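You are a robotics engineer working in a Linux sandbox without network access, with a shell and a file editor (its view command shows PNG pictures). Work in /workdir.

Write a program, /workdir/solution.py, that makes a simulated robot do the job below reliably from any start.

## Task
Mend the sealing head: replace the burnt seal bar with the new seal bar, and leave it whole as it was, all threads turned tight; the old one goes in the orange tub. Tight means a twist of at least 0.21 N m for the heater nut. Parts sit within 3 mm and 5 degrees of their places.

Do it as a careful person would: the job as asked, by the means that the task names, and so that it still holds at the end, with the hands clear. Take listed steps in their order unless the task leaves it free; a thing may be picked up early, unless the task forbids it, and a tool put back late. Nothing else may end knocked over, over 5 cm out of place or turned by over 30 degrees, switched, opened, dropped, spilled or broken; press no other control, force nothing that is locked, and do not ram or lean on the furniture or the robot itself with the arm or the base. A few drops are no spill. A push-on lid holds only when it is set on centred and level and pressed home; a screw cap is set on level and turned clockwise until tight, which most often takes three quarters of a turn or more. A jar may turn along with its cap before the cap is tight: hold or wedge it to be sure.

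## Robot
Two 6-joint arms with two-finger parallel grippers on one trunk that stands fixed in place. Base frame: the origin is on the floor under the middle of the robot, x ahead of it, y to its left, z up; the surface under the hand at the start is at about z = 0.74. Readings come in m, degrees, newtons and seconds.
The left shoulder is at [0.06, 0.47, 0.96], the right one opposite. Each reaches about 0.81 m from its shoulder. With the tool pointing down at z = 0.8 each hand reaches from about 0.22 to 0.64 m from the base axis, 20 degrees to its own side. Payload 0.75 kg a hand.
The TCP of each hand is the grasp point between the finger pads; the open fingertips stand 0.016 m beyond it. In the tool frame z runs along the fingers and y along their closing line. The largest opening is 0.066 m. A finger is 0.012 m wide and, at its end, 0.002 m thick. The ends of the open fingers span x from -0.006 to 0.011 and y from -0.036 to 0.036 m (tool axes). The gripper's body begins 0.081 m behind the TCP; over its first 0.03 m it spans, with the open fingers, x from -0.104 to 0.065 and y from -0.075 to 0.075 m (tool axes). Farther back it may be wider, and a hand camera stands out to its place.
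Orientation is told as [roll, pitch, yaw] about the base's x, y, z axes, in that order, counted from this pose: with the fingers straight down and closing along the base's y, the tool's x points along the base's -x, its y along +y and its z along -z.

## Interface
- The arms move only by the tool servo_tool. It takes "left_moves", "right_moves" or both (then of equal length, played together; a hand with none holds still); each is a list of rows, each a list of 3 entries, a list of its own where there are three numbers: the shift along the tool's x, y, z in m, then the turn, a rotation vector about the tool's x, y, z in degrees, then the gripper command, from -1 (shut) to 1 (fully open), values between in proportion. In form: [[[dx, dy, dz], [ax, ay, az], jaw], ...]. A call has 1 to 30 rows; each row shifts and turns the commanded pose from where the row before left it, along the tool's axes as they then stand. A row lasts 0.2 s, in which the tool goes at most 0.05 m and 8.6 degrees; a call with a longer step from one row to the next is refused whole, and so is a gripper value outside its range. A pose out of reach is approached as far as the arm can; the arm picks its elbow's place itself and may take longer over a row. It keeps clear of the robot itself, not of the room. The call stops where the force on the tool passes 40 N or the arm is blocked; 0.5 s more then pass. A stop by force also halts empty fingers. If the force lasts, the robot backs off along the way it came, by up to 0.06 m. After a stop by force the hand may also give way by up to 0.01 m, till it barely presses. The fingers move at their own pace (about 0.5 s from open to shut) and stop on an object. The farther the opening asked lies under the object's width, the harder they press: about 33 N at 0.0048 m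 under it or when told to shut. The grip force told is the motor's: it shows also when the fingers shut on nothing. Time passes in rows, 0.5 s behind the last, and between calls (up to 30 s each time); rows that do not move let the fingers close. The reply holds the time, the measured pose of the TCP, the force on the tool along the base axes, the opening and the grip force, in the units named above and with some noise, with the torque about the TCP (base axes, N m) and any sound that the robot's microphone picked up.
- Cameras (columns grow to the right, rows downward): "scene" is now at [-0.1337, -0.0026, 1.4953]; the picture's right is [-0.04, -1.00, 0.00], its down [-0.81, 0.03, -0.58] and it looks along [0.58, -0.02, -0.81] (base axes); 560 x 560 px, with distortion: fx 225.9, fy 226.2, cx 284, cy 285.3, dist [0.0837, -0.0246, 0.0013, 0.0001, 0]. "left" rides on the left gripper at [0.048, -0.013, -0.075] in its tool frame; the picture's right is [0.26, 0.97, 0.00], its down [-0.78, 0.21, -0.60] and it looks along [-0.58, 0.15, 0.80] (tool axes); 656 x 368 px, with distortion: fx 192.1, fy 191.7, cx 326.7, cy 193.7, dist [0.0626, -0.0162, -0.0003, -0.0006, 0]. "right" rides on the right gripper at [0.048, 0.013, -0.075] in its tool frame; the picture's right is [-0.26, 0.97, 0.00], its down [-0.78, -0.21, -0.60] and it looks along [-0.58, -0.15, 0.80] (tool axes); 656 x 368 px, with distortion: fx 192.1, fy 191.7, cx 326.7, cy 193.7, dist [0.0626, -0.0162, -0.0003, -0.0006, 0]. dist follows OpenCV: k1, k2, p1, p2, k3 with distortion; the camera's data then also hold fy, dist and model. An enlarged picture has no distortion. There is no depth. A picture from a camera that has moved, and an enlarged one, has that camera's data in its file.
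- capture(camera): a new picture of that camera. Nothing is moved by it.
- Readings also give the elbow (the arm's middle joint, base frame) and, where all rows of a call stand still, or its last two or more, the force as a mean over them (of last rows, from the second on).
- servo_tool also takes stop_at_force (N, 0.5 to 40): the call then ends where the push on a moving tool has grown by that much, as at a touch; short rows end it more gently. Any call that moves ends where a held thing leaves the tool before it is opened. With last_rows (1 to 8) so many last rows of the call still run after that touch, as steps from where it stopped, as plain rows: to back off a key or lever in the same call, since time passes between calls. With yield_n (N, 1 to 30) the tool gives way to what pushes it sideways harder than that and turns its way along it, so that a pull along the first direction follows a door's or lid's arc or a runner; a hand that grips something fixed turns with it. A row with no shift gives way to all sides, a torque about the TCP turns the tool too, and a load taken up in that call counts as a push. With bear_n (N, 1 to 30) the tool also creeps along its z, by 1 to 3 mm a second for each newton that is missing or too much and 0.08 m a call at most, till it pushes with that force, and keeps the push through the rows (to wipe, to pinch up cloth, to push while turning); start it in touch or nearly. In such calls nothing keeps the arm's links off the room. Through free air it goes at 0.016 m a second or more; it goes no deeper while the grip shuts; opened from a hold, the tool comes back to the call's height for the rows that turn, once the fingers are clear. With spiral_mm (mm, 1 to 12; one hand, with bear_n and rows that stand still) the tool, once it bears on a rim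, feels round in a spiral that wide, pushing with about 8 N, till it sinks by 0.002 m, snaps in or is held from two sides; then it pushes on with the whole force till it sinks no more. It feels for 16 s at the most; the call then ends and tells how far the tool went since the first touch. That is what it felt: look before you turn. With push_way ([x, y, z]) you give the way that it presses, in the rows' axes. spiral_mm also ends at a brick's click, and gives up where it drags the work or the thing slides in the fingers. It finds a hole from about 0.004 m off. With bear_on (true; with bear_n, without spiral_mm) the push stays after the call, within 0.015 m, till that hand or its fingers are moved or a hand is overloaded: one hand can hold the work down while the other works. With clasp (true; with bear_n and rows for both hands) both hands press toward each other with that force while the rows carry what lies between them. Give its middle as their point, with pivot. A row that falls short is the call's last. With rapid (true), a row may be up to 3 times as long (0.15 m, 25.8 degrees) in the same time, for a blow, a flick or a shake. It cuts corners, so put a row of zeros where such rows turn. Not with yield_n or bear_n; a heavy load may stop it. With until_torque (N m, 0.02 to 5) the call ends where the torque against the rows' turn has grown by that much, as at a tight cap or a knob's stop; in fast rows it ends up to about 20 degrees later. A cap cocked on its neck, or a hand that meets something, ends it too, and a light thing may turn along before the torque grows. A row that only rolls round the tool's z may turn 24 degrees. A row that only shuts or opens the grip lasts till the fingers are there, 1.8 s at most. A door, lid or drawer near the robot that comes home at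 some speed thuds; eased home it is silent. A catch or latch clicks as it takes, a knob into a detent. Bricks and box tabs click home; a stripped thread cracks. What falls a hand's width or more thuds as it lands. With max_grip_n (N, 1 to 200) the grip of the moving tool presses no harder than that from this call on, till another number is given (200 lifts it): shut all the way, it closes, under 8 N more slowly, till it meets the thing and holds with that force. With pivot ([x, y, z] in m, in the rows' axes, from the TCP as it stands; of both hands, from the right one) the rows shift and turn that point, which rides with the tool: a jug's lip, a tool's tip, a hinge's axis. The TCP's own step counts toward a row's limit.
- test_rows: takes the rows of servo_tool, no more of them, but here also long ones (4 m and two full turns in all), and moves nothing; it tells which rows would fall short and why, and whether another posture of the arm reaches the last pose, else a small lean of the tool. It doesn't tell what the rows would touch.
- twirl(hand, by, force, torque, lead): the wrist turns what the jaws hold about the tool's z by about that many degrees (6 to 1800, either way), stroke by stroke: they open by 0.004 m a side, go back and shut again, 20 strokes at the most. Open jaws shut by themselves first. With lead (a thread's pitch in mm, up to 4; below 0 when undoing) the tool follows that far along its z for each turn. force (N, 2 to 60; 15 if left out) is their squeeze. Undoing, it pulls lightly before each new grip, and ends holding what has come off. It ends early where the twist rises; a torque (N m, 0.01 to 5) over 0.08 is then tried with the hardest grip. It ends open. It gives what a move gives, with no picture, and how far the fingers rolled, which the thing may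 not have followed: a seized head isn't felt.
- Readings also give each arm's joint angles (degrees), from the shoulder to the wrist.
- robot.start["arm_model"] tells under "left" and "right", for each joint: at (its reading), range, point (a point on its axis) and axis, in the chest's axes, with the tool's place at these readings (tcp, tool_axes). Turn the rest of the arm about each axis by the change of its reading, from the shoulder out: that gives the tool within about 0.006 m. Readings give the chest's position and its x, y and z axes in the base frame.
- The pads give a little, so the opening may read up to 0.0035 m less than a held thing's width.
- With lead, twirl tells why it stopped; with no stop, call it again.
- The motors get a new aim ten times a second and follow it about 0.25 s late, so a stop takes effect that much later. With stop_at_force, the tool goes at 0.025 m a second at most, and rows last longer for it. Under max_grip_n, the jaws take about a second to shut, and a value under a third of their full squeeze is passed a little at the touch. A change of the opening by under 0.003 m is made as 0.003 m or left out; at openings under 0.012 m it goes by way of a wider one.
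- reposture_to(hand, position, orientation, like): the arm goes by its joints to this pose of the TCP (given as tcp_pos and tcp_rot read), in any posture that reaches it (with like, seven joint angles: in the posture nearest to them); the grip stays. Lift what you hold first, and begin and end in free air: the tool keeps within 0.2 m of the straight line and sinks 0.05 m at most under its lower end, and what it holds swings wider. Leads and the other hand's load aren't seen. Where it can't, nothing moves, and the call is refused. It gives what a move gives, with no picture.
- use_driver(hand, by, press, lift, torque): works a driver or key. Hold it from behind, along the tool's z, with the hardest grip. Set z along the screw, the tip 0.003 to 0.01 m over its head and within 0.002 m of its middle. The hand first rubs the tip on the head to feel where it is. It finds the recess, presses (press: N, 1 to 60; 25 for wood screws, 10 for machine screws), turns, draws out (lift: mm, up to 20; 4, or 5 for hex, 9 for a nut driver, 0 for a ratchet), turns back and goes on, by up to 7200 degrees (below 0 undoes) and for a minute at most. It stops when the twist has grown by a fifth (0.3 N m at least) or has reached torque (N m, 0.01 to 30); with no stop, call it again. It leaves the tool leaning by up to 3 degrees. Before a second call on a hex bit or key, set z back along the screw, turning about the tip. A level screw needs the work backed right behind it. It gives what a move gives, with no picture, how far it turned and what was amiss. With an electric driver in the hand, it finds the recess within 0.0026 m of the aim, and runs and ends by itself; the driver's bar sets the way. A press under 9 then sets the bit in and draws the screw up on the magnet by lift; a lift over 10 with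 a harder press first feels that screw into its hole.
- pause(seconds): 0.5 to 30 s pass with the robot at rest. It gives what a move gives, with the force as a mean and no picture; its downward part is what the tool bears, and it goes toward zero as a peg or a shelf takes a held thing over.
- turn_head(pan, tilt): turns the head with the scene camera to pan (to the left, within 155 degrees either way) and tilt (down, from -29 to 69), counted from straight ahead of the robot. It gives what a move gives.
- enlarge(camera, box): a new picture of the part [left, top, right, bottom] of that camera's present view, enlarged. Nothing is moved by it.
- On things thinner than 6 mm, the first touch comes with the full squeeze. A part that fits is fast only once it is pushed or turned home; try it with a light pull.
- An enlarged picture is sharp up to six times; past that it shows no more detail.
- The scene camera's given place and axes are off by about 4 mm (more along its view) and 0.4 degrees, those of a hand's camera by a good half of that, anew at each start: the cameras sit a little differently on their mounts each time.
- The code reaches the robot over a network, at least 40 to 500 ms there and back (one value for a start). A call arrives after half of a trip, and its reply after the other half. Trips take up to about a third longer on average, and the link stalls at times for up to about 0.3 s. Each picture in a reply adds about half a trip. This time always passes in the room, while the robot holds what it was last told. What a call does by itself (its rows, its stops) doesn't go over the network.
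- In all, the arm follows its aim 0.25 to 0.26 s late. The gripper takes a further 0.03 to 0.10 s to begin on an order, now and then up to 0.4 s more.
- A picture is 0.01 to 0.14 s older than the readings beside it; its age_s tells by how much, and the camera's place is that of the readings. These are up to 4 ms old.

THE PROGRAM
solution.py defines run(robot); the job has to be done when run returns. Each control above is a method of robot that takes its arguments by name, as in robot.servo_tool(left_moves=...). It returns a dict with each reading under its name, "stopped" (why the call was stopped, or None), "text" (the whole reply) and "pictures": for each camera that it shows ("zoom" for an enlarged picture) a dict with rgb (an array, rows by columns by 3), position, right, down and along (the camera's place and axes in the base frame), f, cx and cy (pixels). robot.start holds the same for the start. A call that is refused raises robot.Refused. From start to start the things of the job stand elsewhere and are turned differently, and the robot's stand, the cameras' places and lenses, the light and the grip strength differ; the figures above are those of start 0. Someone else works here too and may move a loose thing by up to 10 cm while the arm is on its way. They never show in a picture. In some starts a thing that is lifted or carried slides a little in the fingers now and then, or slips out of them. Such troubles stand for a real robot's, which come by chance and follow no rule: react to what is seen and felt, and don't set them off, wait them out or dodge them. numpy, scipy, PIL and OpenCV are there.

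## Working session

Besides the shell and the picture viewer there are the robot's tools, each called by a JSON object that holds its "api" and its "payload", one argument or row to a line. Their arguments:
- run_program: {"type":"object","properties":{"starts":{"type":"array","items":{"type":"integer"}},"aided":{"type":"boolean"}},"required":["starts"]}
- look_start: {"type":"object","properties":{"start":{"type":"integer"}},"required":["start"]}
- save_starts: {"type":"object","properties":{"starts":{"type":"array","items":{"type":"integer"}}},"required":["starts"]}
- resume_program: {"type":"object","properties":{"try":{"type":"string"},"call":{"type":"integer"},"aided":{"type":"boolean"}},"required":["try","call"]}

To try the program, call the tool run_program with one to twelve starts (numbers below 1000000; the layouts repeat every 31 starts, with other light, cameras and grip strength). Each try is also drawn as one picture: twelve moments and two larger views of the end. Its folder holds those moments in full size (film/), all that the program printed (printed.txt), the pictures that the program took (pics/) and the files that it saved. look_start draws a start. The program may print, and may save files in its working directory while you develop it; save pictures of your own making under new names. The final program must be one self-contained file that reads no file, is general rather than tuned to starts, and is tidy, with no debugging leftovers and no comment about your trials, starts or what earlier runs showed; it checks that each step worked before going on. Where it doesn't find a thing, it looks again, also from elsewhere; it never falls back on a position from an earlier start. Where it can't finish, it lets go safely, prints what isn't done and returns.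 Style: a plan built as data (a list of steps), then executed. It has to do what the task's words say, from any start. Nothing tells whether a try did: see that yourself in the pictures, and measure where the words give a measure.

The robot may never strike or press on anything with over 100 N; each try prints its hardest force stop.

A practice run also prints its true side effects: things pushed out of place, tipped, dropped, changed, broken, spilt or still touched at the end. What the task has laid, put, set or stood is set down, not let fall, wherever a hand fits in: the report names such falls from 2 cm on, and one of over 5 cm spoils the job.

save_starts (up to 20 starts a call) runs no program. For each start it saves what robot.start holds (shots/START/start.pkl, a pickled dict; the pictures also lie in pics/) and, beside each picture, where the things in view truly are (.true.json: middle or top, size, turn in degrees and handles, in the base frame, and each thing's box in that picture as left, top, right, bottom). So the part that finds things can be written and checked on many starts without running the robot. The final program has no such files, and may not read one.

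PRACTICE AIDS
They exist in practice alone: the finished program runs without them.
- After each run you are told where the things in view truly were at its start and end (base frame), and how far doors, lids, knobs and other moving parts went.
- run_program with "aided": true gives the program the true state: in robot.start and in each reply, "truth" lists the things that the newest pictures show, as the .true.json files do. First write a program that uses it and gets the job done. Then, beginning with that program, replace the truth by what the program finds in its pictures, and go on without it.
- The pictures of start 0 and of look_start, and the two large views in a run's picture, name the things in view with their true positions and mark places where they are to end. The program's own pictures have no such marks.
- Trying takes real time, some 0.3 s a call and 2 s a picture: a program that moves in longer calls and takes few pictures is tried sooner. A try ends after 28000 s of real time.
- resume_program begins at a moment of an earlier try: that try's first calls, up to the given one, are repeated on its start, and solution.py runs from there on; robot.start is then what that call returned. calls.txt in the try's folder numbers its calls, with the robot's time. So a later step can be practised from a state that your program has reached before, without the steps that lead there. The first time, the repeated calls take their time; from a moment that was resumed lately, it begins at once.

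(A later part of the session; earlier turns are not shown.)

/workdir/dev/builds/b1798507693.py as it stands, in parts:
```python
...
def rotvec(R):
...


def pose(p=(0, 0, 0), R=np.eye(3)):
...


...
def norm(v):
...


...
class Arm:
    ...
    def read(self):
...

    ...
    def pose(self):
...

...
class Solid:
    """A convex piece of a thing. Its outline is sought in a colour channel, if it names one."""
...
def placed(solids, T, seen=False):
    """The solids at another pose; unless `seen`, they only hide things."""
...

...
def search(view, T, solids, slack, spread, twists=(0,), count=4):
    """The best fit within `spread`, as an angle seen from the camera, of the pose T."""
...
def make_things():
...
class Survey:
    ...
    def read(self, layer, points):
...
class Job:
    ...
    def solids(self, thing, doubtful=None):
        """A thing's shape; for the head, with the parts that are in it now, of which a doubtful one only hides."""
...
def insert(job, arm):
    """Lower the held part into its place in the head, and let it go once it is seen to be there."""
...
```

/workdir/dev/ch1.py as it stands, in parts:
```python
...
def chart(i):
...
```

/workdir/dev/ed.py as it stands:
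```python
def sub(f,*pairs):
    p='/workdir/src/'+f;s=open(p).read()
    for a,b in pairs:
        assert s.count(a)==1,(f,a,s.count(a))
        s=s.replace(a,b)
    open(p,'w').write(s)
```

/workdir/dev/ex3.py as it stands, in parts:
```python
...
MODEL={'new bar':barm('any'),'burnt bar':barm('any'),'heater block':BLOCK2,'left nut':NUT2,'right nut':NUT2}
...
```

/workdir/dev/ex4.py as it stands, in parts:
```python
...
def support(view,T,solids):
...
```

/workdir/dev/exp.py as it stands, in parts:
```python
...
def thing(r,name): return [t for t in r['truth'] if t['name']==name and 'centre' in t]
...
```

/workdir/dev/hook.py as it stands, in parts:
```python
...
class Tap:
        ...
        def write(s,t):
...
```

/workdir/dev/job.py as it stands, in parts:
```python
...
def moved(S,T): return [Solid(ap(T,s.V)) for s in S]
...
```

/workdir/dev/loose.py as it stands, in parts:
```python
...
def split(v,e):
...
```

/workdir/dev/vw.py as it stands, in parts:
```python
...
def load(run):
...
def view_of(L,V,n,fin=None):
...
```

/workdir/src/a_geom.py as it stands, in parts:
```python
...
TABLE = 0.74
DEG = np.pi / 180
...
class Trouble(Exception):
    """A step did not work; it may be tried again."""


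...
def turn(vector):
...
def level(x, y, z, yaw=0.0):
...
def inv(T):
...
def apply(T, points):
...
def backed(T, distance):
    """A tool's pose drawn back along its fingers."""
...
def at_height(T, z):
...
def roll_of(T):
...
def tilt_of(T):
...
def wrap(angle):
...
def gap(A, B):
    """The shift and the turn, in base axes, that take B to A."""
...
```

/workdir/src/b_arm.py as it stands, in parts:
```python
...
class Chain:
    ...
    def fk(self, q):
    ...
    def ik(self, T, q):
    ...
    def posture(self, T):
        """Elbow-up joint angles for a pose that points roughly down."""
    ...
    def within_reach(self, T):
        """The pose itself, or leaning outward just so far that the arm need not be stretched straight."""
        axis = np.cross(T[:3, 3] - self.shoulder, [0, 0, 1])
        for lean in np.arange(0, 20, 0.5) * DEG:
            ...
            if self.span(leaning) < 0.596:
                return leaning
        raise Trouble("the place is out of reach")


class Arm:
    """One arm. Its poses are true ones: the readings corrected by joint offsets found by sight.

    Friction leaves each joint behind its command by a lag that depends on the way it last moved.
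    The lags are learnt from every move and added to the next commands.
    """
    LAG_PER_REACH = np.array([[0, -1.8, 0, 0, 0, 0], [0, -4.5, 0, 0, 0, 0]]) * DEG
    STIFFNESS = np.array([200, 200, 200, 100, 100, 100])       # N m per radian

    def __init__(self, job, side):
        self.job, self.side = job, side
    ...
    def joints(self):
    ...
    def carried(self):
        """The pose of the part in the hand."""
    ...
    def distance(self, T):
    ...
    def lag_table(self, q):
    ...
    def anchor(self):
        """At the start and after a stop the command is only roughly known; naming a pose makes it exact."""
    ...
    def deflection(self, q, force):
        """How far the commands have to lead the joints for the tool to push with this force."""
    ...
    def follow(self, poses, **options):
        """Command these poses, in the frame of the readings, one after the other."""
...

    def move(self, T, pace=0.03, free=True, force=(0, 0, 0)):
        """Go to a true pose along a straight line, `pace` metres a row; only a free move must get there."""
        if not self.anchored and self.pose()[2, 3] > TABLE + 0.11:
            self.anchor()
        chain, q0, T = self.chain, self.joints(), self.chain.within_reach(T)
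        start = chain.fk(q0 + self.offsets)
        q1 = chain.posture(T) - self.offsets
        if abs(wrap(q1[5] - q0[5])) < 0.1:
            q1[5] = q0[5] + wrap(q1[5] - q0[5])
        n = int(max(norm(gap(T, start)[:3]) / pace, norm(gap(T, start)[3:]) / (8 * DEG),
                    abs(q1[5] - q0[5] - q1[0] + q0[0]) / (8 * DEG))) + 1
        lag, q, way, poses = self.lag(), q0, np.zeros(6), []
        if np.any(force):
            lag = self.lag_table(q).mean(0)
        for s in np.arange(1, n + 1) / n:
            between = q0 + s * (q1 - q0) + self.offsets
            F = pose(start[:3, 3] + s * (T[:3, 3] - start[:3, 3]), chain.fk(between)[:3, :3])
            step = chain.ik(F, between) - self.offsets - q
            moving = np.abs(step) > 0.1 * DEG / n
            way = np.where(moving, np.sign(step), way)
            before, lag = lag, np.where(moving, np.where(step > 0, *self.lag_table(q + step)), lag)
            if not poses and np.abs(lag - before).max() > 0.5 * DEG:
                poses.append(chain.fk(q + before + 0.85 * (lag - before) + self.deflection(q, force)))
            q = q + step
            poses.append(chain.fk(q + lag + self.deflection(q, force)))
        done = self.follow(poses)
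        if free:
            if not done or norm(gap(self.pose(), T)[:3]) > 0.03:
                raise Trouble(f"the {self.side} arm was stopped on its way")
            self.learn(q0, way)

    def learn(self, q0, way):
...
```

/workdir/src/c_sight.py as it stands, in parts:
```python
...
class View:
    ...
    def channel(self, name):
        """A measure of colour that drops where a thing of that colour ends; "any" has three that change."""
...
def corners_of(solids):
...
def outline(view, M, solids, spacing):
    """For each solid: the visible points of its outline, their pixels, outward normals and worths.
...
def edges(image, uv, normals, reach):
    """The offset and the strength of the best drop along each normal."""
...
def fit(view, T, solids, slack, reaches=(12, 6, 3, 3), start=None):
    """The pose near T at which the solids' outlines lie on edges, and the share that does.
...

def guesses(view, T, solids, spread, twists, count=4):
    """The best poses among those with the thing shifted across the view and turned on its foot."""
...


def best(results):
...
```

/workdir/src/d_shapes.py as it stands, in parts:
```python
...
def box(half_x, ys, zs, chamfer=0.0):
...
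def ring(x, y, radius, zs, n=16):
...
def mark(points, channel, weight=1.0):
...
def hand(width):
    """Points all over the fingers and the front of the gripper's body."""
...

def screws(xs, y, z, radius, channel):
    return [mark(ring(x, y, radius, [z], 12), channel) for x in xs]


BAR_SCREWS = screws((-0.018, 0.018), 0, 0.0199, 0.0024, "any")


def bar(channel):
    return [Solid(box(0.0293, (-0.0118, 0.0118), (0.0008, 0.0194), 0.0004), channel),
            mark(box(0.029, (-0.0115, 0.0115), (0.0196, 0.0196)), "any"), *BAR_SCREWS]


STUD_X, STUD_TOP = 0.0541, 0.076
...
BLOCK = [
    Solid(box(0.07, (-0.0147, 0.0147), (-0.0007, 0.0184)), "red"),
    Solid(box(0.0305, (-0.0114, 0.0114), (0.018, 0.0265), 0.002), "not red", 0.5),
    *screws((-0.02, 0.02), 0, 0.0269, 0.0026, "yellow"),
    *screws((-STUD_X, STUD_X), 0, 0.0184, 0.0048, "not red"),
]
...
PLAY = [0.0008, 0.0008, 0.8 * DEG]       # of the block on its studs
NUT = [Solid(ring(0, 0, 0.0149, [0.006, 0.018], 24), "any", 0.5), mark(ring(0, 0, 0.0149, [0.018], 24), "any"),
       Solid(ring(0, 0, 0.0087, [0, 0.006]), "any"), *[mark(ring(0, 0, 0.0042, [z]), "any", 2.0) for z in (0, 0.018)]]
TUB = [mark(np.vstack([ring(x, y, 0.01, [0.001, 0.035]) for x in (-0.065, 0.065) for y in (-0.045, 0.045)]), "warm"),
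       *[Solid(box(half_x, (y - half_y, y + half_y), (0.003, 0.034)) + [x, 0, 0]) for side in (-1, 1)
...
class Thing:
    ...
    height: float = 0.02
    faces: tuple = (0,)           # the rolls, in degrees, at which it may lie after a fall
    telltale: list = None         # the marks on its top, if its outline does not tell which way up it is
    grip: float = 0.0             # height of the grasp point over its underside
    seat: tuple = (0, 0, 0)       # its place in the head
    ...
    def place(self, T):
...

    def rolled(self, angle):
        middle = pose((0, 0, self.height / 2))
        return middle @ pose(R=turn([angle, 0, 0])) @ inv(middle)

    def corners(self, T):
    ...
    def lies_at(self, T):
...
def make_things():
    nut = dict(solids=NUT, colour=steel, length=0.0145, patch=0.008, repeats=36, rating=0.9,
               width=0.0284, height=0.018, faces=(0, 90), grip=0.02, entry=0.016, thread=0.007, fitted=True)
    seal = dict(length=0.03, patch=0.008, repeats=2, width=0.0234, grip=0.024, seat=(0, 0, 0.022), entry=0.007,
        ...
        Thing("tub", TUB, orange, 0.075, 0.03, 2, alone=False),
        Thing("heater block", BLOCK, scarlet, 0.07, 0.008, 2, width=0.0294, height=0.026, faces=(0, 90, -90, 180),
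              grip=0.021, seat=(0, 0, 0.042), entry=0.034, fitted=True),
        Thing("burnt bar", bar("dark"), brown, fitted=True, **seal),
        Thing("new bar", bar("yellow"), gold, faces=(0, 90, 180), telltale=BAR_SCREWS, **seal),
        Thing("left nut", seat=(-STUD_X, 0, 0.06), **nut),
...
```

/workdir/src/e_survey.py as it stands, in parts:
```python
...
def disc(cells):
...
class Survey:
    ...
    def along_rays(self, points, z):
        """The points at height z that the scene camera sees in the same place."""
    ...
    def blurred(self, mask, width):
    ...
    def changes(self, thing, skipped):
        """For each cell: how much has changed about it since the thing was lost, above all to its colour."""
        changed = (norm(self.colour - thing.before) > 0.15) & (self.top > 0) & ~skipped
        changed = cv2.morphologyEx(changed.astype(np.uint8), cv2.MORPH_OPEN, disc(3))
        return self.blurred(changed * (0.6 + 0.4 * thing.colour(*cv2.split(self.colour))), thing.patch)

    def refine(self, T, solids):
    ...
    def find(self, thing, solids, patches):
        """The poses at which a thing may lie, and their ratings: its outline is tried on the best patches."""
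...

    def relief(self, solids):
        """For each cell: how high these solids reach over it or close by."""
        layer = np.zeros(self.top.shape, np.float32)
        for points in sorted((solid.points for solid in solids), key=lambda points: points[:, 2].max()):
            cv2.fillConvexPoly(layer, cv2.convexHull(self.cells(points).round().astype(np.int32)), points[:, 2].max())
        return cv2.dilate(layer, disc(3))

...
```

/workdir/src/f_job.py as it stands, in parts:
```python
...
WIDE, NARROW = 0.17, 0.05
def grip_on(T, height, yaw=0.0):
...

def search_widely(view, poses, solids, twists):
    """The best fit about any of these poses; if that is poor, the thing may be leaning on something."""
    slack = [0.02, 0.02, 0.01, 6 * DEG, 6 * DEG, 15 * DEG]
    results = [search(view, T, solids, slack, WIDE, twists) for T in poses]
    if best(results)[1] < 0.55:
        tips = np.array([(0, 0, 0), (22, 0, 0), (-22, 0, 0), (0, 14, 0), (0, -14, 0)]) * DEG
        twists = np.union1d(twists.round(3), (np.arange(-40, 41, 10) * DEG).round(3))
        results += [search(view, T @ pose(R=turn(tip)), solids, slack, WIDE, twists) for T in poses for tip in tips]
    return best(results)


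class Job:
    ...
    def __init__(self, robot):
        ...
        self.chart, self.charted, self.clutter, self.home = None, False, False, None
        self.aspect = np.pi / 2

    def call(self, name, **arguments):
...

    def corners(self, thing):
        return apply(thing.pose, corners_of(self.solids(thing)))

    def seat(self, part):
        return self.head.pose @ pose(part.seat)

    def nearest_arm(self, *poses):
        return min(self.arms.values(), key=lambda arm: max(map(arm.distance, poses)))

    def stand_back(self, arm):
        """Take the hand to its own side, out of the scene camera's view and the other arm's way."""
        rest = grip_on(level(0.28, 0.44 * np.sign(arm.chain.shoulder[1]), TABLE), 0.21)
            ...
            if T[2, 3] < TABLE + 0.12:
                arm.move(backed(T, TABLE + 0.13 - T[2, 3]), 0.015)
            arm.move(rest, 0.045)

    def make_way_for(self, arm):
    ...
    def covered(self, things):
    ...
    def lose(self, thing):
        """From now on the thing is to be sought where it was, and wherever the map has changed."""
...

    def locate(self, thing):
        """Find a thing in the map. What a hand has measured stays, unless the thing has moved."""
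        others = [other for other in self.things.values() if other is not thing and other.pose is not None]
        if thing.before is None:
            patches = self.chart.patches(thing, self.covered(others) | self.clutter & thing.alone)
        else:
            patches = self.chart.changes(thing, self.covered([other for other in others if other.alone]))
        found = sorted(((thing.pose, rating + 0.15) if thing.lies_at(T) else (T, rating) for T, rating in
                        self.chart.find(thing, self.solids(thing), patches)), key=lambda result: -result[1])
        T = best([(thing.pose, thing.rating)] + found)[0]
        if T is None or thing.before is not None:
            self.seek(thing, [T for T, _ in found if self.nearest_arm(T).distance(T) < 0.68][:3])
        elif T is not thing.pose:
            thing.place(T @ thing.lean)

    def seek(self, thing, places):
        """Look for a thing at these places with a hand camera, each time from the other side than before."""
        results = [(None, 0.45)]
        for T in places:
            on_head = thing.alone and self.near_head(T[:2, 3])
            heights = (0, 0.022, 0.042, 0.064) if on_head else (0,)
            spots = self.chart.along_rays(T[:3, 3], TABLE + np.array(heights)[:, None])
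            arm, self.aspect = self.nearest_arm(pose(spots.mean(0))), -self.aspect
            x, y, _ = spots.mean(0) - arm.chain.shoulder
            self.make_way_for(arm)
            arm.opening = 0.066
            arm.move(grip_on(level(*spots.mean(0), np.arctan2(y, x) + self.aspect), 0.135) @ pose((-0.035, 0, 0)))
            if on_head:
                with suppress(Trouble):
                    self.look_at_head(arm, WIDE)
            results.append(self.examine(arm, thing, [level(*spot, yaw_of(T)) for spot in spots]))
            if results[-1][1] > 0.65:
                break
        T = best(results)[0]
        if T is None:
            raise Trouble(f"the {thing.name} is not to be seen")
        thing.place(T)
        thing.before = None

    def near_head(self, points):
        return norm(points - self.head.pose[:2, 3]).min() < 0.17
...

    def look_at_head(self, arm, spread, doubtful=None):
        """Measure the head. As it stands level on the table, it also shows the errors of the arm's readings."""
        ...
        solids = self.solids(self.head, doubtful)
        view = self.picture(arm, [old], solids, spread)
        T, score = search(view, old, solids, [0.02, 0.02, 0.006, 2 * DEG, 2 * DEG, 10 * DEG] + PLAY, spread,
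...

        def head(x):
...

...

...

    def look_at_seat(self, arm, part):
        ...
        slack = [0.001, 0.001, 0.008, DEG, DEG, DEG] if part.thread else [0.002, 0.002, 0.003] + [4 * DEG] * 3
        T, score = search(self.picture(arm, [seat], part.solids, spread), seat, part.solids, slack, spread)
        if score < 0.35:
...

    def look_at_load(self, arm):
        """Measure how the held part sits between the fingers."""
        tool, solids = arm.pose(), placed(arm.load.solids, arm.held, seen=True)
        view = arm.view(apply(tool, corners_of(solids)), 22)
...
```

```bash
cd /workdir/dev; cat rise2.py; cat vw.py | head -40; du -sh /workdir/runs; df -h /workdir | tail -1
```

```text
from loose import *
import random
def tool(L,n,v): return v['cam']@inv(View(L[n-1][2]['pictures']['zoom']).pose)
out=[]
for run in sys.argv[2:]:
    L,V=load(run);N=sorted(V);C=pickle.load(open(sorted(glob.glob(f'/workdir/runs/{run}*'))[0]+'/ck.pkl','rb'))
    c=[n for n in N if V[n]['tag'].startswith('seat') and 'nut' in V[n]['tag'] and n-1 in V and V[n-1]['tag']=='see head']
    for n in c[::int(sys.argv[1])]:
        e,s=V[n-1],V[n];v=view_of(L,V,n-1);S=split(v,e)
        w=view_of(L,V,n);w.screens=placed([Solid(*x) for x in s['solids'][3:]],inv(w.pose)@s['T'])
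        X=tool(L,n,s)@inv(tool(L,n-1,e))
        tr,h=truth(L,n);b=min([t for t in tr if t['name']=='heater nut'],key=lambda t:norm(np.array(t['centre'])-s['T'][:3,3]))
        true=(b['centre'][2]-.809)*1000;r=[];sc=[]
        for H,hs in((e['R'],e['sc']),search(v,e['T'],S,SL,WIDE,SMALL_TWISTS),search(v,e['T'],S,SL+PLAY,WIDE,SMALL_TWISTS)):
            H=X@H;seat=min((H@pose((x,0,.06)) for x in(-STUD_X,STUD_X)),key=lambda T:norm(T[:3,3]-s['T'][:3,3]))
            rise=s['T'][2,3]-.8
            T,q=search(w,seat@pose((0,0,rise)),NUT,[.001,.001,.008,DEG,DEG,DEG],.08)
            r.append((inv(seat)@T)[:3,3]*1000-[0,0,true]);sc+=[hs,q]
        out.append(r);print(run[:3],run[9:],n,'true %.0f'%true,np.array(sc),*[x.round(1) for x in r],flush=True)
o=np.array(out);print(o.mean(0),o.std(0),np.abs(o).max(0),sep='\n')
"""pictures of a run with the poses that the run used (from views.pkl)"""
import sys;sys.path.insert(0,'/workdir/dev')
from hook import *
exec(build())
me=sys.modules[__name__].__dict__
def load(run):
    d=sorted(glob.glob(f'/workdir/runs/{run}*'))[0];return pickle.load(open(d+'/log.pkl','rb'))[1],pickle.load(open(d+'/views.pkl','rb'))
def view_of(L,V,n,fin=None):
    v=View(L[n-1][2]['pictures']['zoom']);e=V[n];v.pose=e['cam'];v.shrink(e['size'][0]/v.size[0] if fin is None else fin);v.screens=[Solid(p) for p in e.get('screens',[])];return v
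def pic(name,*items,k=3):
    ims=[draw(me,v,T,s,k)[...,::-1] for v,T,s in items]
    h=max(i.shape[0] for i in ims)
    cv2.imwrite(name,np.hstack([np.pad(i,((0,h-i.shape[0]),(0,4),(0,0))) for i in ims]))
11G	/workdir/runs
/dev/vda        252G   13G   69G  17% /
```

```bash
cd /workdir/dev; cat > un1.py <<'E'
from vw import *
import ex4,collections
cv2.setNumThreads(1)
TH=make_things();NEW={k:[Solid(s.points,s.channel,s.weight,s.planes is not None) for s in v] for k,v in ex4.MODEL.items()}
def ident(e):
    p,ch=e['solids'][0][:2]
    for n in('left nut','heater block','new bar','burnt bar'):
        s=TH[n].solids[0]
        if len(p)==len(s.points) and ch==s.channel and abs(norm(p[0]-p[-1])-norm(s.points[0]-s.points[-1]))<.0015:
            R=Rotation.align_vectors(p-p.mean(0),s.points-s.points.mean(0))[0].as_matrix();return n,pose(p.mean(0)-R@s.points.mean(0),R)
    return None,None
out=collections.defaultdict(list)
for run in sys.argv[1:]:
    L,V=load(run);seen=collections.Counter()
    for n,e in sorted(V.items()):
        tag=e['tag'].split()[0];name,P=ident(e)
        if name is None or e['tag']=='see head' or tag=='examine' or e['sc']<.35 or 'pictures' not in L[n-1][2]: continue
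        if tag=='seat' and name=='left nut':
            seen[name]+=1
            if seen[name]%4: continue
        v=view_of(L,V,n);th=TH[name]
        sl={'load':[.006,.002,.006,.4*DEG,(4 if th.thread else 8)*DEG,.4*DEG],'see':[.005]*3+[6*DEG]*3,'seat':[.001,.001,.008,DEG,DEG,DEG] if th.thread else [.002,.002,.003]+[4*DEG]*3}[tag]
        T=e['T'] if tag!='see' else e['R']@pose((.002,.002,.002))
        (A,a),(B,b)=(search(v,T,placed(S,P,True),sl,.08) for S in(th.solids,NEW[name]))
        d=inv(A@P)@B@P;w=rotvec(d)/DEG*([1,1,0] if th.thread else 1);dd=(inv(A)@B@P)[:3,3]-P[:3,3]
        out[name,tag].append(np.r_[a,b,dd*1000,norm(w)])
for k,o in sorted(out.items()):
    o=np.array(o);print(k,len(o),'score old/new mean',o[:,:2].mean(0),'min',o[:,:2].min(0),'d mean',o[:,2:].mean(0),'sd',o[:,2:].std(0),'max',np.abs(o[:,2:]).max(0))
E
time python3 un1.py 039_start29 039_start27 039_start13 039_start25 036_start2 036_start28 036_start3 036_start10
```

```text
('burnt bar', 'load') 12 score old/new mean [0.72 0.77] min [0.63 0.69] d mean [ 0.17  0.01 -0.    0.32] sd [0.3  0.09 0.42 0.27] max [0.87 0.21 0.93 0.87]
('burnt bar', 'see') 6 score old/new mean [0.74 0.74] min [0.67 0.64] d mean [ 0.18  0.08 -0.2   1.65] sd [0.56 0.13 0.7  0.47] max [1.31 0.33 1.21 2.17]
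('heater block', 'load') 96 score old/new mean [0.75 0.66] min [0.51 0.46] d mean [-0.57 -0.01 -0.43  0.47] sd [1.19 0.24 0.78 0.52] max [5.48 1.28 3.44 2.98]
('heater block', 'seat') 17 score old/new mean [0.59 0.52] min [0.46 0.38] d mean [ 0.04 -0.03 -0.27  1.19] sd [0.14 0.2  0.24 0.76] max [0.3  0.35 0.73 2.23]
('heater block', 'see') 85 score old/new mean [0.81 0.72] min [0.33 0.3 ] d mean [0.37 0.07 0.08 0.83] sd [1.59 0.55 0.58 0.55] max [5.15 4.88 2.66 3.01]
('new bar', 'load') 124 score old/new mean [0.72 0.78] min [0.55 0.63] d mean [0.05 0.01 0.11 0.73] sd [0.51 0.2  0.62 0.88] max [1.89 1.2  1.94 4.06]
('new bar', 'seat') 7 score old/new mean [0.76 0.82] min [0.7  0.78] d mean [ 0.01  0.02 -0.57  0.41] sd [0.11 0.05 0.19 0.17] max [0.21 0.13 0.99 0.68]
('new bar', 'see') 30 score old/new mean [0.7  0.76] min [0.52 0.48] d mean [ 0.02  0.04 -0.69  2.06] sd [0.43 0.54 0.88 1.43] max [1.16 1.46 2.72 4.75]
real	0m50.795s
user	0m48.703s
sys	0m2.127s
```

```bash
cd /workdir/dev; python3 - <<'E'
s=open('un1.py').read()
s=s.replace("def ident(e):\n    p,ch=e['solids'][0][:2]\n","""def ident(e):
    p,ch=e['solids'][0][:2]
    if len(p)!=48: return None,None
    q=NUT[0].points[24:];p=p[24:];R=Rotation.align_vectors(p-p.mean(0),q-q.mean(0))[0].as_matrix();return 'left nut',pose(p.mean(0)-R@q.mean(0),R)
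""")
open('un2.py','w').write(s)
E
time python3 un2.py 039_start29 039_start27 039_start13 039_start25 036_start2 036_start28 036_start3 036_start10
sed -e 's/^from loose import \*/from loose import *\nimport ex3;NUT=[Solid(s.points,s.channel,s.weight,s.planes is not None) for s in ex3.NUT2]/' rise2.py > rise3.py
python3 rise2.py 3 036_start2 036_start28 036_start3 039_start29 | tail -9 & python3 rise3.py 3 036_start2 036_start28 036_start3 039_start29 | tail -9 > /tmp/o3; wait; echo; cat /tmp/o3
```

```text
('left nut', 'load') 87 score old/new mean [0.76 0.77] min [0.4  0.35] d mean [-0.05 -0.    0.02  0.15] sd [0.42 0.05 0.15 0.12] max [3.84 0.27 0.87 0.48]
('left nut', 'seat') 72 score old/new mean [0.69 0.71] min [0.38 0.48] d mean [-0.01  0.02  0.01  0.04] sd [0.06 0.06 0.09 0.02] max [0.19 0.2  0.24 0.11]
('left nut', 'see') 46 score old/new mean [0.78 0.77] min [0.35 0.28] d mean [-0.02 -0.01  0.23  0.23] sd [0.08 0.12 1.72 0.19] max [ 0.3   0.78 11.76  1.04]
036 3 625 true 7 [0.77 0.68 0.78 0.7  0.77 0.72] [-0.5  0.1  2.3] [-0.5  0.   2.5] [-0.4 -0.1  2.2]
036 3 653 true 5 [0.71 0.62 0.7  0.65 0.74 0.65] [ 0.5 -0.2  0.7] [ 0.6 -0.2  0.6] [ 0.6 -0.2  0.7]
036 3 677 true 2 [0.73 0.61 0.7  0.64 0.73 0.62] [ 0.3 -0.2  0.8] [ 0.5 -0.2  0.7] [ 0.4 -0.1  0.8]
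036 3 740 true 7 [0.65 0.75 0.67 0.81 0.67 0.76] [-0.8 -0.5  0.7] [-0.8 -0.5  0.5] [-0.8 -0.5  0.6]
036 3 764 true 4 [0.67 0.75 0.68 0.77 0.67 0.78] [-0.8 -0.5 -0.2] [-0.8 -0.5 -0.2] [-0.8 -0.5 -0.1]
036 3 790 true 1 [0.79 0.76 0.78 0.73 0.81 0.72] [-0.4 -0.4 -0.1] [-0.4 -0.4 -0.2] [-0.4 -0.5 -0.1]
036 3 833 true 0 [0.73 0.68 0.71 0.79 0.75 0.73] [-0.6  0.5  0.8] [-0.6  0.4  0.7] [-0.5  0.3  0.7]
036 3 887 true 0 [0.69 0.73 0.72 0.75 0.74 0.76] [-0.4 -0.2  1. ] [-0.4 -0.2  0.9] [-0.4 -0.1  1.1]
036 3 931 true 0 [0.78 0.6  0.75 0.63 0.79 0.64] [-0.3 -0.   1.1] [-0.2 -0.   1.4] [-0.2 -0.1  1.1]

036 3 625 true 7 [0.77 0.76 0.78 0.73 0.77 0.77] [-0.5  0.1  2.3] [-0.5 -0.   2.4] [-0.4 -0.1  2.2]
036 3 653 true 5 [0.71 0.7  0.7  0.69 0.74 0.72] [ 0.5 -0.2  0.7] [ 0.6 -0.2  0.6] [ 0.6 -0.2  0.7]
036 3 677 true 2 [0.73 0.6  0.7  0.63 0.73 0.63] [ 0.3 -0.2  0.7] [ 0.4 -0.3  0.6] [ 0.3 -0.3  0.7]
036 3 740 true 7 [0.65 0.75 0.67 0.73 0.67 0.77] [-0.8 -0.5  0.7] [-0.8 -0.5  0.6] [-0.8 -0.5  0.5]
036 3 764 true 4 [0.67 0.76 0.68 0.77 0.67 0.76] [-0.8 -0.5 -0.3] [-0.8 -0.5 -0.1] [-0.8 -0.5 -0.1]
036 3 790 true 1 [0.79 0.81 0.78 0.8  0.81 0.79] [-0.7 -0.5 -0.4] [-0.6 -0.5 -0.5] [-0.7 -0.5 -0.4]
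036 3 833 true 0 [0.73 0.77 0.71 0.76 0.75 0.76] [-0.6  0.5  0.8] [-0.7  0.4  0.7] [-0.5  0.3  0.6]
036 3 887 true 0 [0.69 0.79 0.72 0.77 0.74 0.77] [-0.5 -0.1  0.9] [-0.5 -0.2  0.7] [-0.5 -0.1  0.9]
036 3 931 true 0 [0.78 0.65 0.75 0.65 0.79 0.7 ] [-0.4 -0.1  1. ] [-0.4 -0.1  1.2] [-0.3 -0.2  0.9]
real	0m20.836s
user	0m19.787s
sys	0m1.142s
Traceback (most recent call last):
  File "/workdir/dev/rise2.py", line 9, in <module>
    e,s=V[n-1],V[n];v=view_of(L,V,n-1);S=split(v,e)
                                         ~~~~~^^^^^
  File "/workdir/dev/loose.py", line 7, in split
    k=[i for i,s in enumerate(S) if s.channel is None and len(s.points)==12][0]
      ~~~~~~~~~~~~~~~~~~~~~~~~~~~~~~~~~~~~~~~~~~~~~~~~~~~~~~~~~~~~~~~~~~~~~~^^^
IndexError: list index out of range
Traceback (most recent call last):
  File "/workdir/dev/rise3.py", line 10, in <module>
    e,s=V[n-1],V[n];v=view_of(L,V,n-1);S=split(v,e)
                                         ~~~~~^^^^^
  File "/workdir/dev/loose.py", line 7, in split
    k=[i for i,s in enumerate(S) if s.channel is None and len(s.points)==12][0]
      ~~~~~~~~~~~~~~~~~~~~~~~~~~~~~~~~~~~~~~~~~~~~~~~~~~~~~~~~~~~~~~~~~~~~~~^^^
IndexError: list index out of range
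```

```bash
cd /workdir; rm -rf /tmp/src_041; cp -r src /tmp/src_041; cat dev/ed.py; cat > /tmp/e1.py <<'E'
import sys;sys.path.insert(0,'/workdir/dev')
from ed import sub
S='/workdir/src/'
sub(S+'b_arm.py',
('''    def move(self, T, pace=0.03, free=True, force=(0, 0, 0)):
        """Go to a true pose along a straight line, `pace` metres a row; only a free move must get there."""
        if not self.anchored and self.pose()[2, 3] > TABLE + 0.11:
            self.anchor()
        chain, q0, T = self.chain, self.joints(), self.chain.within_reach(T)
        start = chain.fk(q0 + self.offsets)
        q1 = chain.posture(T) - self.offsets
        if abs(wrap(q1[5] - q0[5])) < 0.1:
            q1[5] = q0[5] + wrap(q1[5] - q0[5])
        n = int(max(norm(gap(T, start)[:3]) / pace, norm(gap(T, start)[3:]) / (8 * DEG),
                    abs(q1[5] - q0[5] - q1[0] + q0[0]) / (8 * DEG))) + 1
        lag, q, way, poses = self.lag(), q0, np.zeros(6), []
        if np.any(force):
            lag = self.lag_table(q).mean(0)
        for s in np.arange(1, n + 1) / n:
            between = q0 + s * (q1 - q0) + self.offsets
            F = pose(start[:3, 3] + s * (T[:3, 3] - start[:3, 3]), chain.fk(between)[:3, :3])
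            step = chain.ik(F, between) - self.offsets - q
            moving = np.abs(step) > 0.1 * DEG / n
            way = np.where(moving, np.sign(step), way)
            before, lag = lag, np.where(moving, np.where(step > 0, *self.lag_table(q + step)), lag)
            if not poses and np.abs(lag - before).max() > 0.5 * DEG:
                poses.append(chain.fk(q + before + 0.85 * (lag - before) + self.deflection(q, force)))
            q = q + step
            poses.append(chain.fk(q + lag + self.deflection(q, force)))
        done = self.follow(poses)
        if free:
            if not done or norm(gap(self.pose(), T)[:3]) > 0.03:
                raise Trouble(f"the {self.side} arm was stopped on its way")
            self.learn(q0, way)
''','''    def move(self, *targets, pace=0.03, free=True, force=(0, 0, 0)):
        """Go to true poses along straight lines, `pace` metres a row; only a free move must get there."""
        if not self.anchored and self.pose()[2, 3] > TABLE + 0.11:
            self.anchor()
        chain, q, way, poses = self.chain, self.joints(), np.zeros(6), []
        lag = self.lag_table(q).mean(0) if np.any(force) else self.lag()
        for T in targets:
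            q0, course = q, chain.course(q + self.offsets, T, pace) - self.offsets
            for k, step in enumerate(np.diff(course, axis=0)):
                moving = np.abs(step) > 0.1 * DEG / (len(course) - 1)
                way = np.where(moving, np.sign(step), way)
                before, lag = lag, np.where(moving, np.where(step > 0, *self.lag_table(q + step)), lag)
                if k == 0 and np.abs(lag - before).max() > 0.5 * DEG:
                    poses.append(chain.fk(q + before + 0.85 * (lag - before) + self.deflection(q, force)))
                q = q + step
                poses.append(chain.fk(q + lag + self.deflection(q, force)))
        done = self.follow(poses)
        if free:
            if not done or norm(gap(self.pose(), T)[:3]) > 0.03:
                raise Trouble(f"the {self.side} arm was stopped on its way")
            self.learn(q0, way)
'''),
('''        raise Trouble("the place is out of reach")
''','''        raise Trouble("the place is out of reach")

    def course(self, q0, T, pace):
        """Joint angles, row by row, that take the tool from q0 along a straight line to T."""
        start, T = self.fk(q0), self.within_reach(T)
        q1 = self.posture(T)
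        if abs(wrap(q1[5] - q0[5])) < 0.1:
            q1[5] = q0[5] + wrap(q1[5] - q0[5])
        n = int(max(norm(gap(T, start)[:3]) / pace, norm(gap(T, start)[3:]) / (8 * DEG),
                    abs(q1[5] - q0[5] - q1[0] + q0[0]) / (8 * DEG))) + 2
        return np.array([self.ik(pose(p, self.fk(q)[:3, :3]), q)
                         for p, q in zip(np.linspace(start[:3, 3], T[:3, 3], n), np.linspace(q0, q1, n))])
'''))
sub(S+'c_sight.py',
('''def guesses(view''','''def support(view, T, solids):
    """What speaks for the solids lying at T: the outline that shows, less some of what is missing."""
    total = 0.0
    for solid, _, uv, normals, worth in outline(view, inv(view.pose) @ T, solids, 3.0):
        offset, strength = edges(view.channel(solid.channel), uv, normals, 3)
        total += worth @ (np.clip((strength - 0.04) / 0.1, 0, 1) * (np.abs(offset) < 1.5) - 0.3)
    return total


def guesses(view'''))
sub(S+'d_shapes.py',
('''def screws(xs, y, z, radius, channel):
    return [mark(ring(x, y, radius, [z], 12), channel) for x in xs]


BAR_SCREWS = screws((-0.018, 0.018), 0, 0.0199, 0.0024, "any")


def bar(channel):
    return [Solid(box(0.0293, (-0.0118, 0.0118), (0.0008, 0.0194), 0.0004), channel),
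            mark(box(0.029, (-0.0115, 0.0115), (0.0196, 0.0196)), "any"), *BAR_SCREWS]
''','''def screws(xs, y, z, radius, channel, weight=1.0):
    return [mark(ring(x, y, radius, [z], 12), channel, weight) for x in xs]


def flats(half_x, half_y, zs, weight=1.0):
    return [mark(box(half_x, (-half_y, half_y), (z, z)), "any", weight) for z in zs]


def bar(channel):
    return [Solid(box(0.0293, (-0.0118, 0.0118), (0.0008, 0.0194), 0.0004), channel),
            *flats(0.029, 0.0115, [0.0196]), *screws((-0.018, 0.018), 0, 0.0199, 0.0024, "any")]


def ribbed_bar(channel, contrast):
    return [Solid(box(0.0296, (-0.0118, 0.0118), (0.003, 0.0197), 0.0006), channel),
            *[Solid(box(0.0285, ys, (0, 0.003)), "any", 0.5 * contrast) for ys in ((-0.0105, -0.008), (0.008, 0.0105))],
            *flats(0.0293, 0.0115, (0.0033, 0.0196), 0.6 * contrast),
            *screws((-0.018, 0.018), 0, 0.0199, 0.0024, "any", 3 * contrast)]
'''),
('''NUT = [Solid(ring(0, 0, 0.0149, [0.006, 0.018], 24), "any", 0.5), mark(ring(0, 0, 0.0149, [0.018], 24), "any"),
       Solid(ring(0, 0, 0.0087, [0, 0.006]), "any"), *[mark(ring(0, 0, 0.0042, [z]), "any", 2.0) for z in (0, 0.018)]]
''','''WHOLE_BLOCK = [
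    Solid(box(0.07, (-0.0147, 0.0147), (0, 0.0184)), "red", 0.5), *flats(0.07, 0.0147, (0, 0.0184), 0.5),
    Solid(box(0.0305, (-0.0114, 0.0114), (0.018, 0.0265), 0.001), "any"), *BLOCK[2:4],
    *[hole for z in (0, 0.0184) for hole in screws((-STUD_X, STUD_X), 0, z, 0.0048, "any")],
]
NUT = [
    Solid(ring(0, 0, 0.0149, [0.006, 0.018], 24), "any", 0.4), Solid(ring(0, 0, 0.0087, [0, 0.006]), "any", 0.5),
    *[mark(ring(0, 0, radius, [z], 24), "any", weight)
      for radius, z, weight in ((0.0149, 0.018, 1), (0.0149, 0.006, 1), (0.0042, 0.018, 2), (0.0045, 0, 2))],
]
'''),
('''    faces: tuple = (0,)           # the rolls, in degrees, at which it may lie after a fall
    telltale: list = None         # the marks on its top, if its outline does not tell which way up it is
''','''    details: list = None          # its solids with all that tells which way up it lies
    faces: tuple = (0, 90, 180)   # the rolls, in degrees, at which it may lie on flat ground
    uprights: int = 1             # how many of the ways up in a full roll will do
'''),
('''    def rolled(self, angle):
        middle = pose((0, 0, self.height / 2))
        return middle @ pose(R=turn([angle, 0, 0])) @ inv(middle)
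''','''    def shape(self, T):
        """What is to be seen of it at T."""
        return placed(self.details if self.fallen() else self.solids, T, seen=True)

    def fallen(self):
        return tilt_of(self.lean) > 20 * DEG

    def slant(self, T):
        """The roll that has to be undone to stand it up from T; upside down, it counts as above 0."""
        return (wrap(roll_of(T) * self.uprights - 45 * DEG) + 45 * DEG) / self.uprights
'''),
('''    nut = dict(solids=NUT, colour=steel, length=0.0145, patch=0.008, repeats=36, rating=0.9,
               width=0.0284, height=0.018, faces=(0, 90), grip=0.02, entry=0.016, thread=0.007, fitted=True)''',
'''    nut = dict(solids=NUT, details=NUT, colour=steel, length=0.0145, patch=0.008, repeats=36, rating=0.9, width=0.0284,
               height=0.018, faces=(0, 45, 90, 180), grip=0.02, entry=0.016, thread=0.007, fitted=True)'''),
('''width=0.0294, height=0.026, faces=(0, 90, -90, 180),''','''width=0.0294, height=0.026, details=WHOLE_BLOCK,'''),
('''brown, fitted=True, **seal)''','''brown, details=ribbed_bar("dark", 0.5), uprights=4, fitted=True, **seal)'''),
('''faces=(0, 90, 180), telltale=BAR_SCREWS, **seal)''','''details=ribbed_bar("yellow", 1), **seal)'''))
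sub(S+'e_survey.py',
('''        changed = (norm(self.colour - thing.before) > 0.15) & (self.top > 0) & ~skipped
        changed = cv2.morphologyEx(changed.astype(np.uint8), cv2.MORPH_OPEN, disc(3))
        return self.blurred(changed * (0.6 + 0.4 * thing.colour(*cv2.split(self.colour))), thing.patch)
''','''        changed = (norm(self.colour - thing.before) > 0.12) & (self.ground < self.top) & ~skipped
        changed = cv2.morphologyEx(changed.astype(np.uint8), cv2.MORPH_OPEN, disc(3))
        return self.blurred(changed * (0.5 + 0.5 * thing.colour(*cv2.split(self.colour))), thing.patch)
'''),
('''    def relief(self, solids):
        """For each cell: how high these solids reach over it or close by."""
        layer = np.zeros(self.top.shape, np.float32)
''','''    def relief(self, solids, margin, floor):
        """For each cell: how high these solids reach over it or within a margin of it."""
        layer = np.full(self.top.shape, floor, np.float32)
'''),
('''        return cv2.dilate(layer, disc(3))''','''        return cv2.dilate(layer, disc(2 * round(margin / self.CELL) + 1))'''))
sub(S+'f_job.py',
('''def search_widely(view, poses, solids, twists):
    """The best fit about any of these poses; if that is poor, the thing may be leaning on something."""
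    slack = [0.02, 0.02, 0.01, 6 * DEG, 6 * DEG, 15 * DEG]
    results = [search(view, T, solids, slack, WIDE, twists) for T in poses]
    if best(results)[1] < 0.55:
        tips = np.array([(0, 0, 0), (22, 0, 0), (-22, 0, 0), (0, 14, 0), (0, -14, 0)]) * DEG
        twists = np.union1d(twists.round(3), (np.arange(-40, 41, 10) * DEG).round(3))
        results += [search(view, T @ pose(R=turn(tip)), solids, slack, WIDE, twists) for T in poses for tip in tips]
    return best(results)
''','''def rolled(degrees):
    return pose(R=turn([degrees * DEG, 0, 0]))


def way_it_lies(views, thing, spots, faces):
    """The pose of a thing with its middle near one of these spots, on one of these faces; and its support."""
    middle = pose((0, 0, -thing.height / 2))
    solids, rough = placed(thing.details, middle, seen=True), []

    def judge(T):
        fits = [search(view, T, solids, [0.006] * 3 + [5 * DEG] * 3, 0.08, count=2)[0] for view in views]
        scores = [support(view, T, solids) for view, T in zip(views, fits)]
        return fits[np.argmax(scores)], sum(scores)

    for view in views:
        found = []
        for face in faces:
            shape = placed(solids, rolled(face), seen=True)
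            twists = np.arange(0, 360 / (1 if face % 180 else thing.repeats), 12) * DEG
            for guess in [T for spot in spots for T in guesses(view, pose(spot), shape, 0.2, twists, 3)]:
                T = fit(view, guess, shape, [0.015] * 3 + [8 * DEG, 8 * DEG, 15 * DEG])[0] @ rolled(face)
                found.append((T, support(view, T, solids)))
        rough += [T for T, _ in sorted(found, key=lambda result: -result[1])[:4]]
    first = best(map(judge, rough))
    T, score = best([first] + [judge(first[0] @ rolled(face)) for face in (0, 90, 180, -90)])
    return T @ middle, score
'''),
('''        self.aspect = np.pi / 2
''','''        self.aspect = 15 * DEG
'''),
('''    def corners(self, thing):
        return apply(thing.pose, corners_of(self.solids(thing)))
''','''    def corners(self, thing):
        return apply(thing.pose @ thing.lean, corners_of(self.solids(thing)))

    def others(self, thing):
        return [other for other in self.things.values() if other is not thing and other.pose is not None]

    def obstacles(self, thing, filled=False):
        """The solids of all else that lies on the table; the tub may count as filled."""
        return [solid for other in self.others(thing)
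                for solid in placed(self.solids(other), other.pose @ other.lean, seen=filled)]
'''),
('''arm.move(backed(T, TABLE + 0.13 - T[2, 3]), 0.015)
            arm.move(rest, 0.045)''','''arm.move(backed(T, TABLE + 0.13 - T[2, 3]), pace=0.015)
            arm.move(rest, pace=0.045)'''))
s=open(S+'f_job.py').read()
a=s.index('    def locate(self, thing):');b=s.index('    def look_at_head(')
s=s[:a]+'''    def locate(self, thing):
        """Find a thing in the map. What a hand has measured stays, unless the thing has moved."""
        others, lost = self.others(thing), thing.before is not None
        if thing.fallen() and not lost:
            return
        patches = self.chart.patches(thing, self.covered(others) | self.clutter & thing.alone)
        if lost:
            patches = np.maximum(patches / 4, self.chart.changes(thing, self.covered(o for o in others if o.alone)))
        found = sorted(((thing.pose, rating + 0.15) if thing.lies_at(T) else (T, rating) for T, rating in
                        self.chart.find(thing, self.solids(thing), patches)), key=lambda result: -result[1])
        T = best([(thing.pose, thing.rating)] + found)[0]
        if thing.alone and (T is None or lost):
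            hidden = [self.head.pose @ pose((x, y, 0)) for x in (-0.05, 0.05) for y in (-0.04, 0.04)]
            self.seek(thing, [T for T, _ in found if self.nearest_arm(T).distance(T) < 0.7][:4] + hidden)
        elif T is None:
            raise Trouble(f"the {thing.name} is not to be seen", 2)
        elif T is not thing.pose:
            thing.place(T)

    def seek(self, part, places):
        """Look for a part at these places with a hand camera, till it is plain to see."""
        results, self.aspect = [(None, 25)], -self.aspect
        for T in places:
            if best(results)[1] < 60:
                results.append(self.examine(part, apply(T, [0, 0, part.height / 2])))
        if best(results)[0] is None:
            raise Trouble(f"the {part.name} is not to be seen", len(places) // 2)
        part.place(best(results)[0])
        part.before = None

    def examine(self, part, place):
        """Look at a place of the map from three sides; by the head, the part may lie higher up and leaning."""
        by_head = self.near_head(place, 0.13)
        spots = self.chart.along_rays(place, TABLE + np.array([[0.015], [0.038], [0.07]])[:3 if by_head else 1])
        arm, views = self.nearest_arm(pose(spots.mean(0))), []
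        x, y, _ = spots.mean(0) - arm.chain.shoulder
        over = level(*arm.chain.shoulder[:2], TABLE, np.arctan2(y, x)) @ pose((np.clip(np.hypot(x, y), 0.28, 0.58), 0, 0))
        self.make_way_for(arm)
        arm.opening = 0.066
        arm.move(at_height(arm.pose(), max(arm.pose()[2, 3], TABLE + 0.11)))
        for side in np.array([90, 0, -90]) * DEG + self.aspect:
            arm.move(grip_on(over, 0.12, side) @ pose((0.06, 0, 0)), pace=0.045)
            if by_head and (inv(arm.pose()) @ self.head.pose)[0, 3] < 0:
                with suppress(Trouble):
                    self.look_at_head(arm, WIDE)
            around = [Solid(ring(*spot[:2], part.length, [spot[2]]), "any", opaque=False) for spot in spots]
            views.append(self.picture(arm, np.eye(4), around, 0.22, self.obstacles(part)))
        return way_it_lies(views, part, spots, (0, 45, 90, 135, 180) if by_head else part.faces)

    def near_head(self, point, distance=0.17):
        return norm(point[:2] - self.head.pose[:2, 3]) < distance

    def picture(self, arm, T, solids, spread, obstacles=()):
        """A hand camera's view of the solids at this pose, past obstacles and the part in that hand."""
        view = arm.view(apply(T, corners_of([solid for solid in solids if solid.channel])), 8 + 190 * spread)
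        view.screens += placed(obstacles, inv(view.pose))
        if arm.load:
            view.screens += placed(arm.load.solids, inv(view.pose) @ arm.carried())
        return view

    def look_at(self, arm, thing, spread):
        """Measure a thing that lies loose."""
        solids, wide = thing.shape(thing.lean), spread > NARROW
        slack = [0.02, 0.02, 0.01, 6 * DEG, 6 * DEG, 15 * DEG] if wide else [0.005] * 3 + [6 * DEG] * 3
        view = self.picture(arm, thing.pose, solids, spread)
        T, score = search(view, thing.pose, solids, slack, spread, thing.twists(10 * wide))
        if score < (0.35 if thing.fallen() or not thing.alone else 0.45):
            self.lose(thing)
            raise Trouble(f"the {thing.name} is not where it was")
        thing.place(T @ thing.lean)

'''+s[b:]
open(S+'f_job.py','w').write(s)
sub(S+'f_job.py',('self.picture(arm, [old], solids','self.picture(arm, old, solids'),('self.picture(arm, [seat], part','self.picture(arm, seat, part'),
('tool, solids = arm.pose(), placed(arm.load.solids, arm.held, seen=True)','tool, solids = arm.pose(), arm.load.shape(arm.held)'))
sub(S+'a_geom.py',('''    """A step did not work; it may be tried again."""
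''','''    """A step did not work; it may be tried again, though this has used up so many of its tries."""

    def __init__(self, words, tries=0):
        super().__init__(words)
        self.tries = tries
'''))
E
python3 /tmp/e1.py; grep -n "\.move(" src/*.py | grep -E ", 0\.0[0-9]+(\)|,)"
```

```text
def sub(f,*pairs):
    p='/workdir/src/'+f;s=open(p).read()
    for a,b in pairs:
        assert s.count(a)==1,(f,a,s.count(a))
        s=s.replace(a,b)
    open(p,'w').write(s)
src/f_job.py:70:                arm.move(backed(T, TABLE + 0.13 - T[2, 3]), 0.015)
src/f_job.py:71:            arm.move(rest, 0.045)
src/g_moves.py:33:    arm.move(backed(target(), 0.021), 0.01)
src/g_moves.py:35:    arm.move(target(), 0.008)
src/g_moves.py:70:            arm.move(raised(arm.pose(), rest), 0.005)
src/g_moves.py:117:    arm.move(raised(start, 0.016), 0.004, free=False)
src/g_moves.py:171:    arm.move(raised(T, max(0.03, arm.load.lowest(arm.carried()) - arm.load.lowest(T))) @ inv(arm.held), 0.025)
src/g_moves.py:186:    arm.move(raised(T, -0.004) @ inv(arm.held), 0.012, free=False)
src/g_moves.py:193:    arm.move(backed(arm.pose(), 0.035), 0.01)
src/g_moves.py:251:        arm.move(tool(part.entry + 0.008), 0.01)
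src/g_moves.py:256:        arm.move(tool(part.entry - 0.007), 0.003, free=False)
src/g_moves.py:264:            arm.move(raised(arm.pose(), part.thread - 0.003 - height()), 0.004, free=False)
src/g_moves.py:268:            return arm.move(backed(arm.pose(), 0.03), 0.008)
src/g_moves.py:341:    arm.move(backed(arm.pose(), 0.025), 0.008)
src/g_moves.py:354:    arm.move(goal @ inv(held), 0.008, free=False, force=(*13 * rest / norm(rest), 8))
src/g_moves.py:359:    arm.move(backed(arm.pose(), 0.05), 0.01)Traceback (most recent call last):
  File "/tmp/e1.py", line 4, in <module>
    sub(S+'b_arm.py',
    ~~~^^^^^^^^^^^^^^
    ('''    def move(self, T, pace=0.03, free=True, force=(0, 0, 0)):
    ^^^^^^^^^^^^^^^^^^^^^^^^^^^^^^^^^^^^^^^^^^^^^^^^^^^^^^^^^^^^^^^^^
    ...<63 lines>...
                             for p, q in zip(np.linspace(start[:3, 3], T[:3, 3], n), np.linspace(q0, q1, n))])
                             ^^^^^^^^^^^^^^^^^^^^^^^^^^^^^^^^^^^^^^^^^^^^^^^^^^^^^^^^^^^^^^^^^^^^^^^^^^^^^^^^^
    '''))
    ^^^^^
  File "/workdir/dev/ed.py", line 2, in sub
    p='/workdir/src/'+f;s=open(p).read()
                          ~~~~^^^
FileNotFoundError: [Errno 2] No such file or directory: '/workdir/src//workdir/src/b_arm.py'
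```

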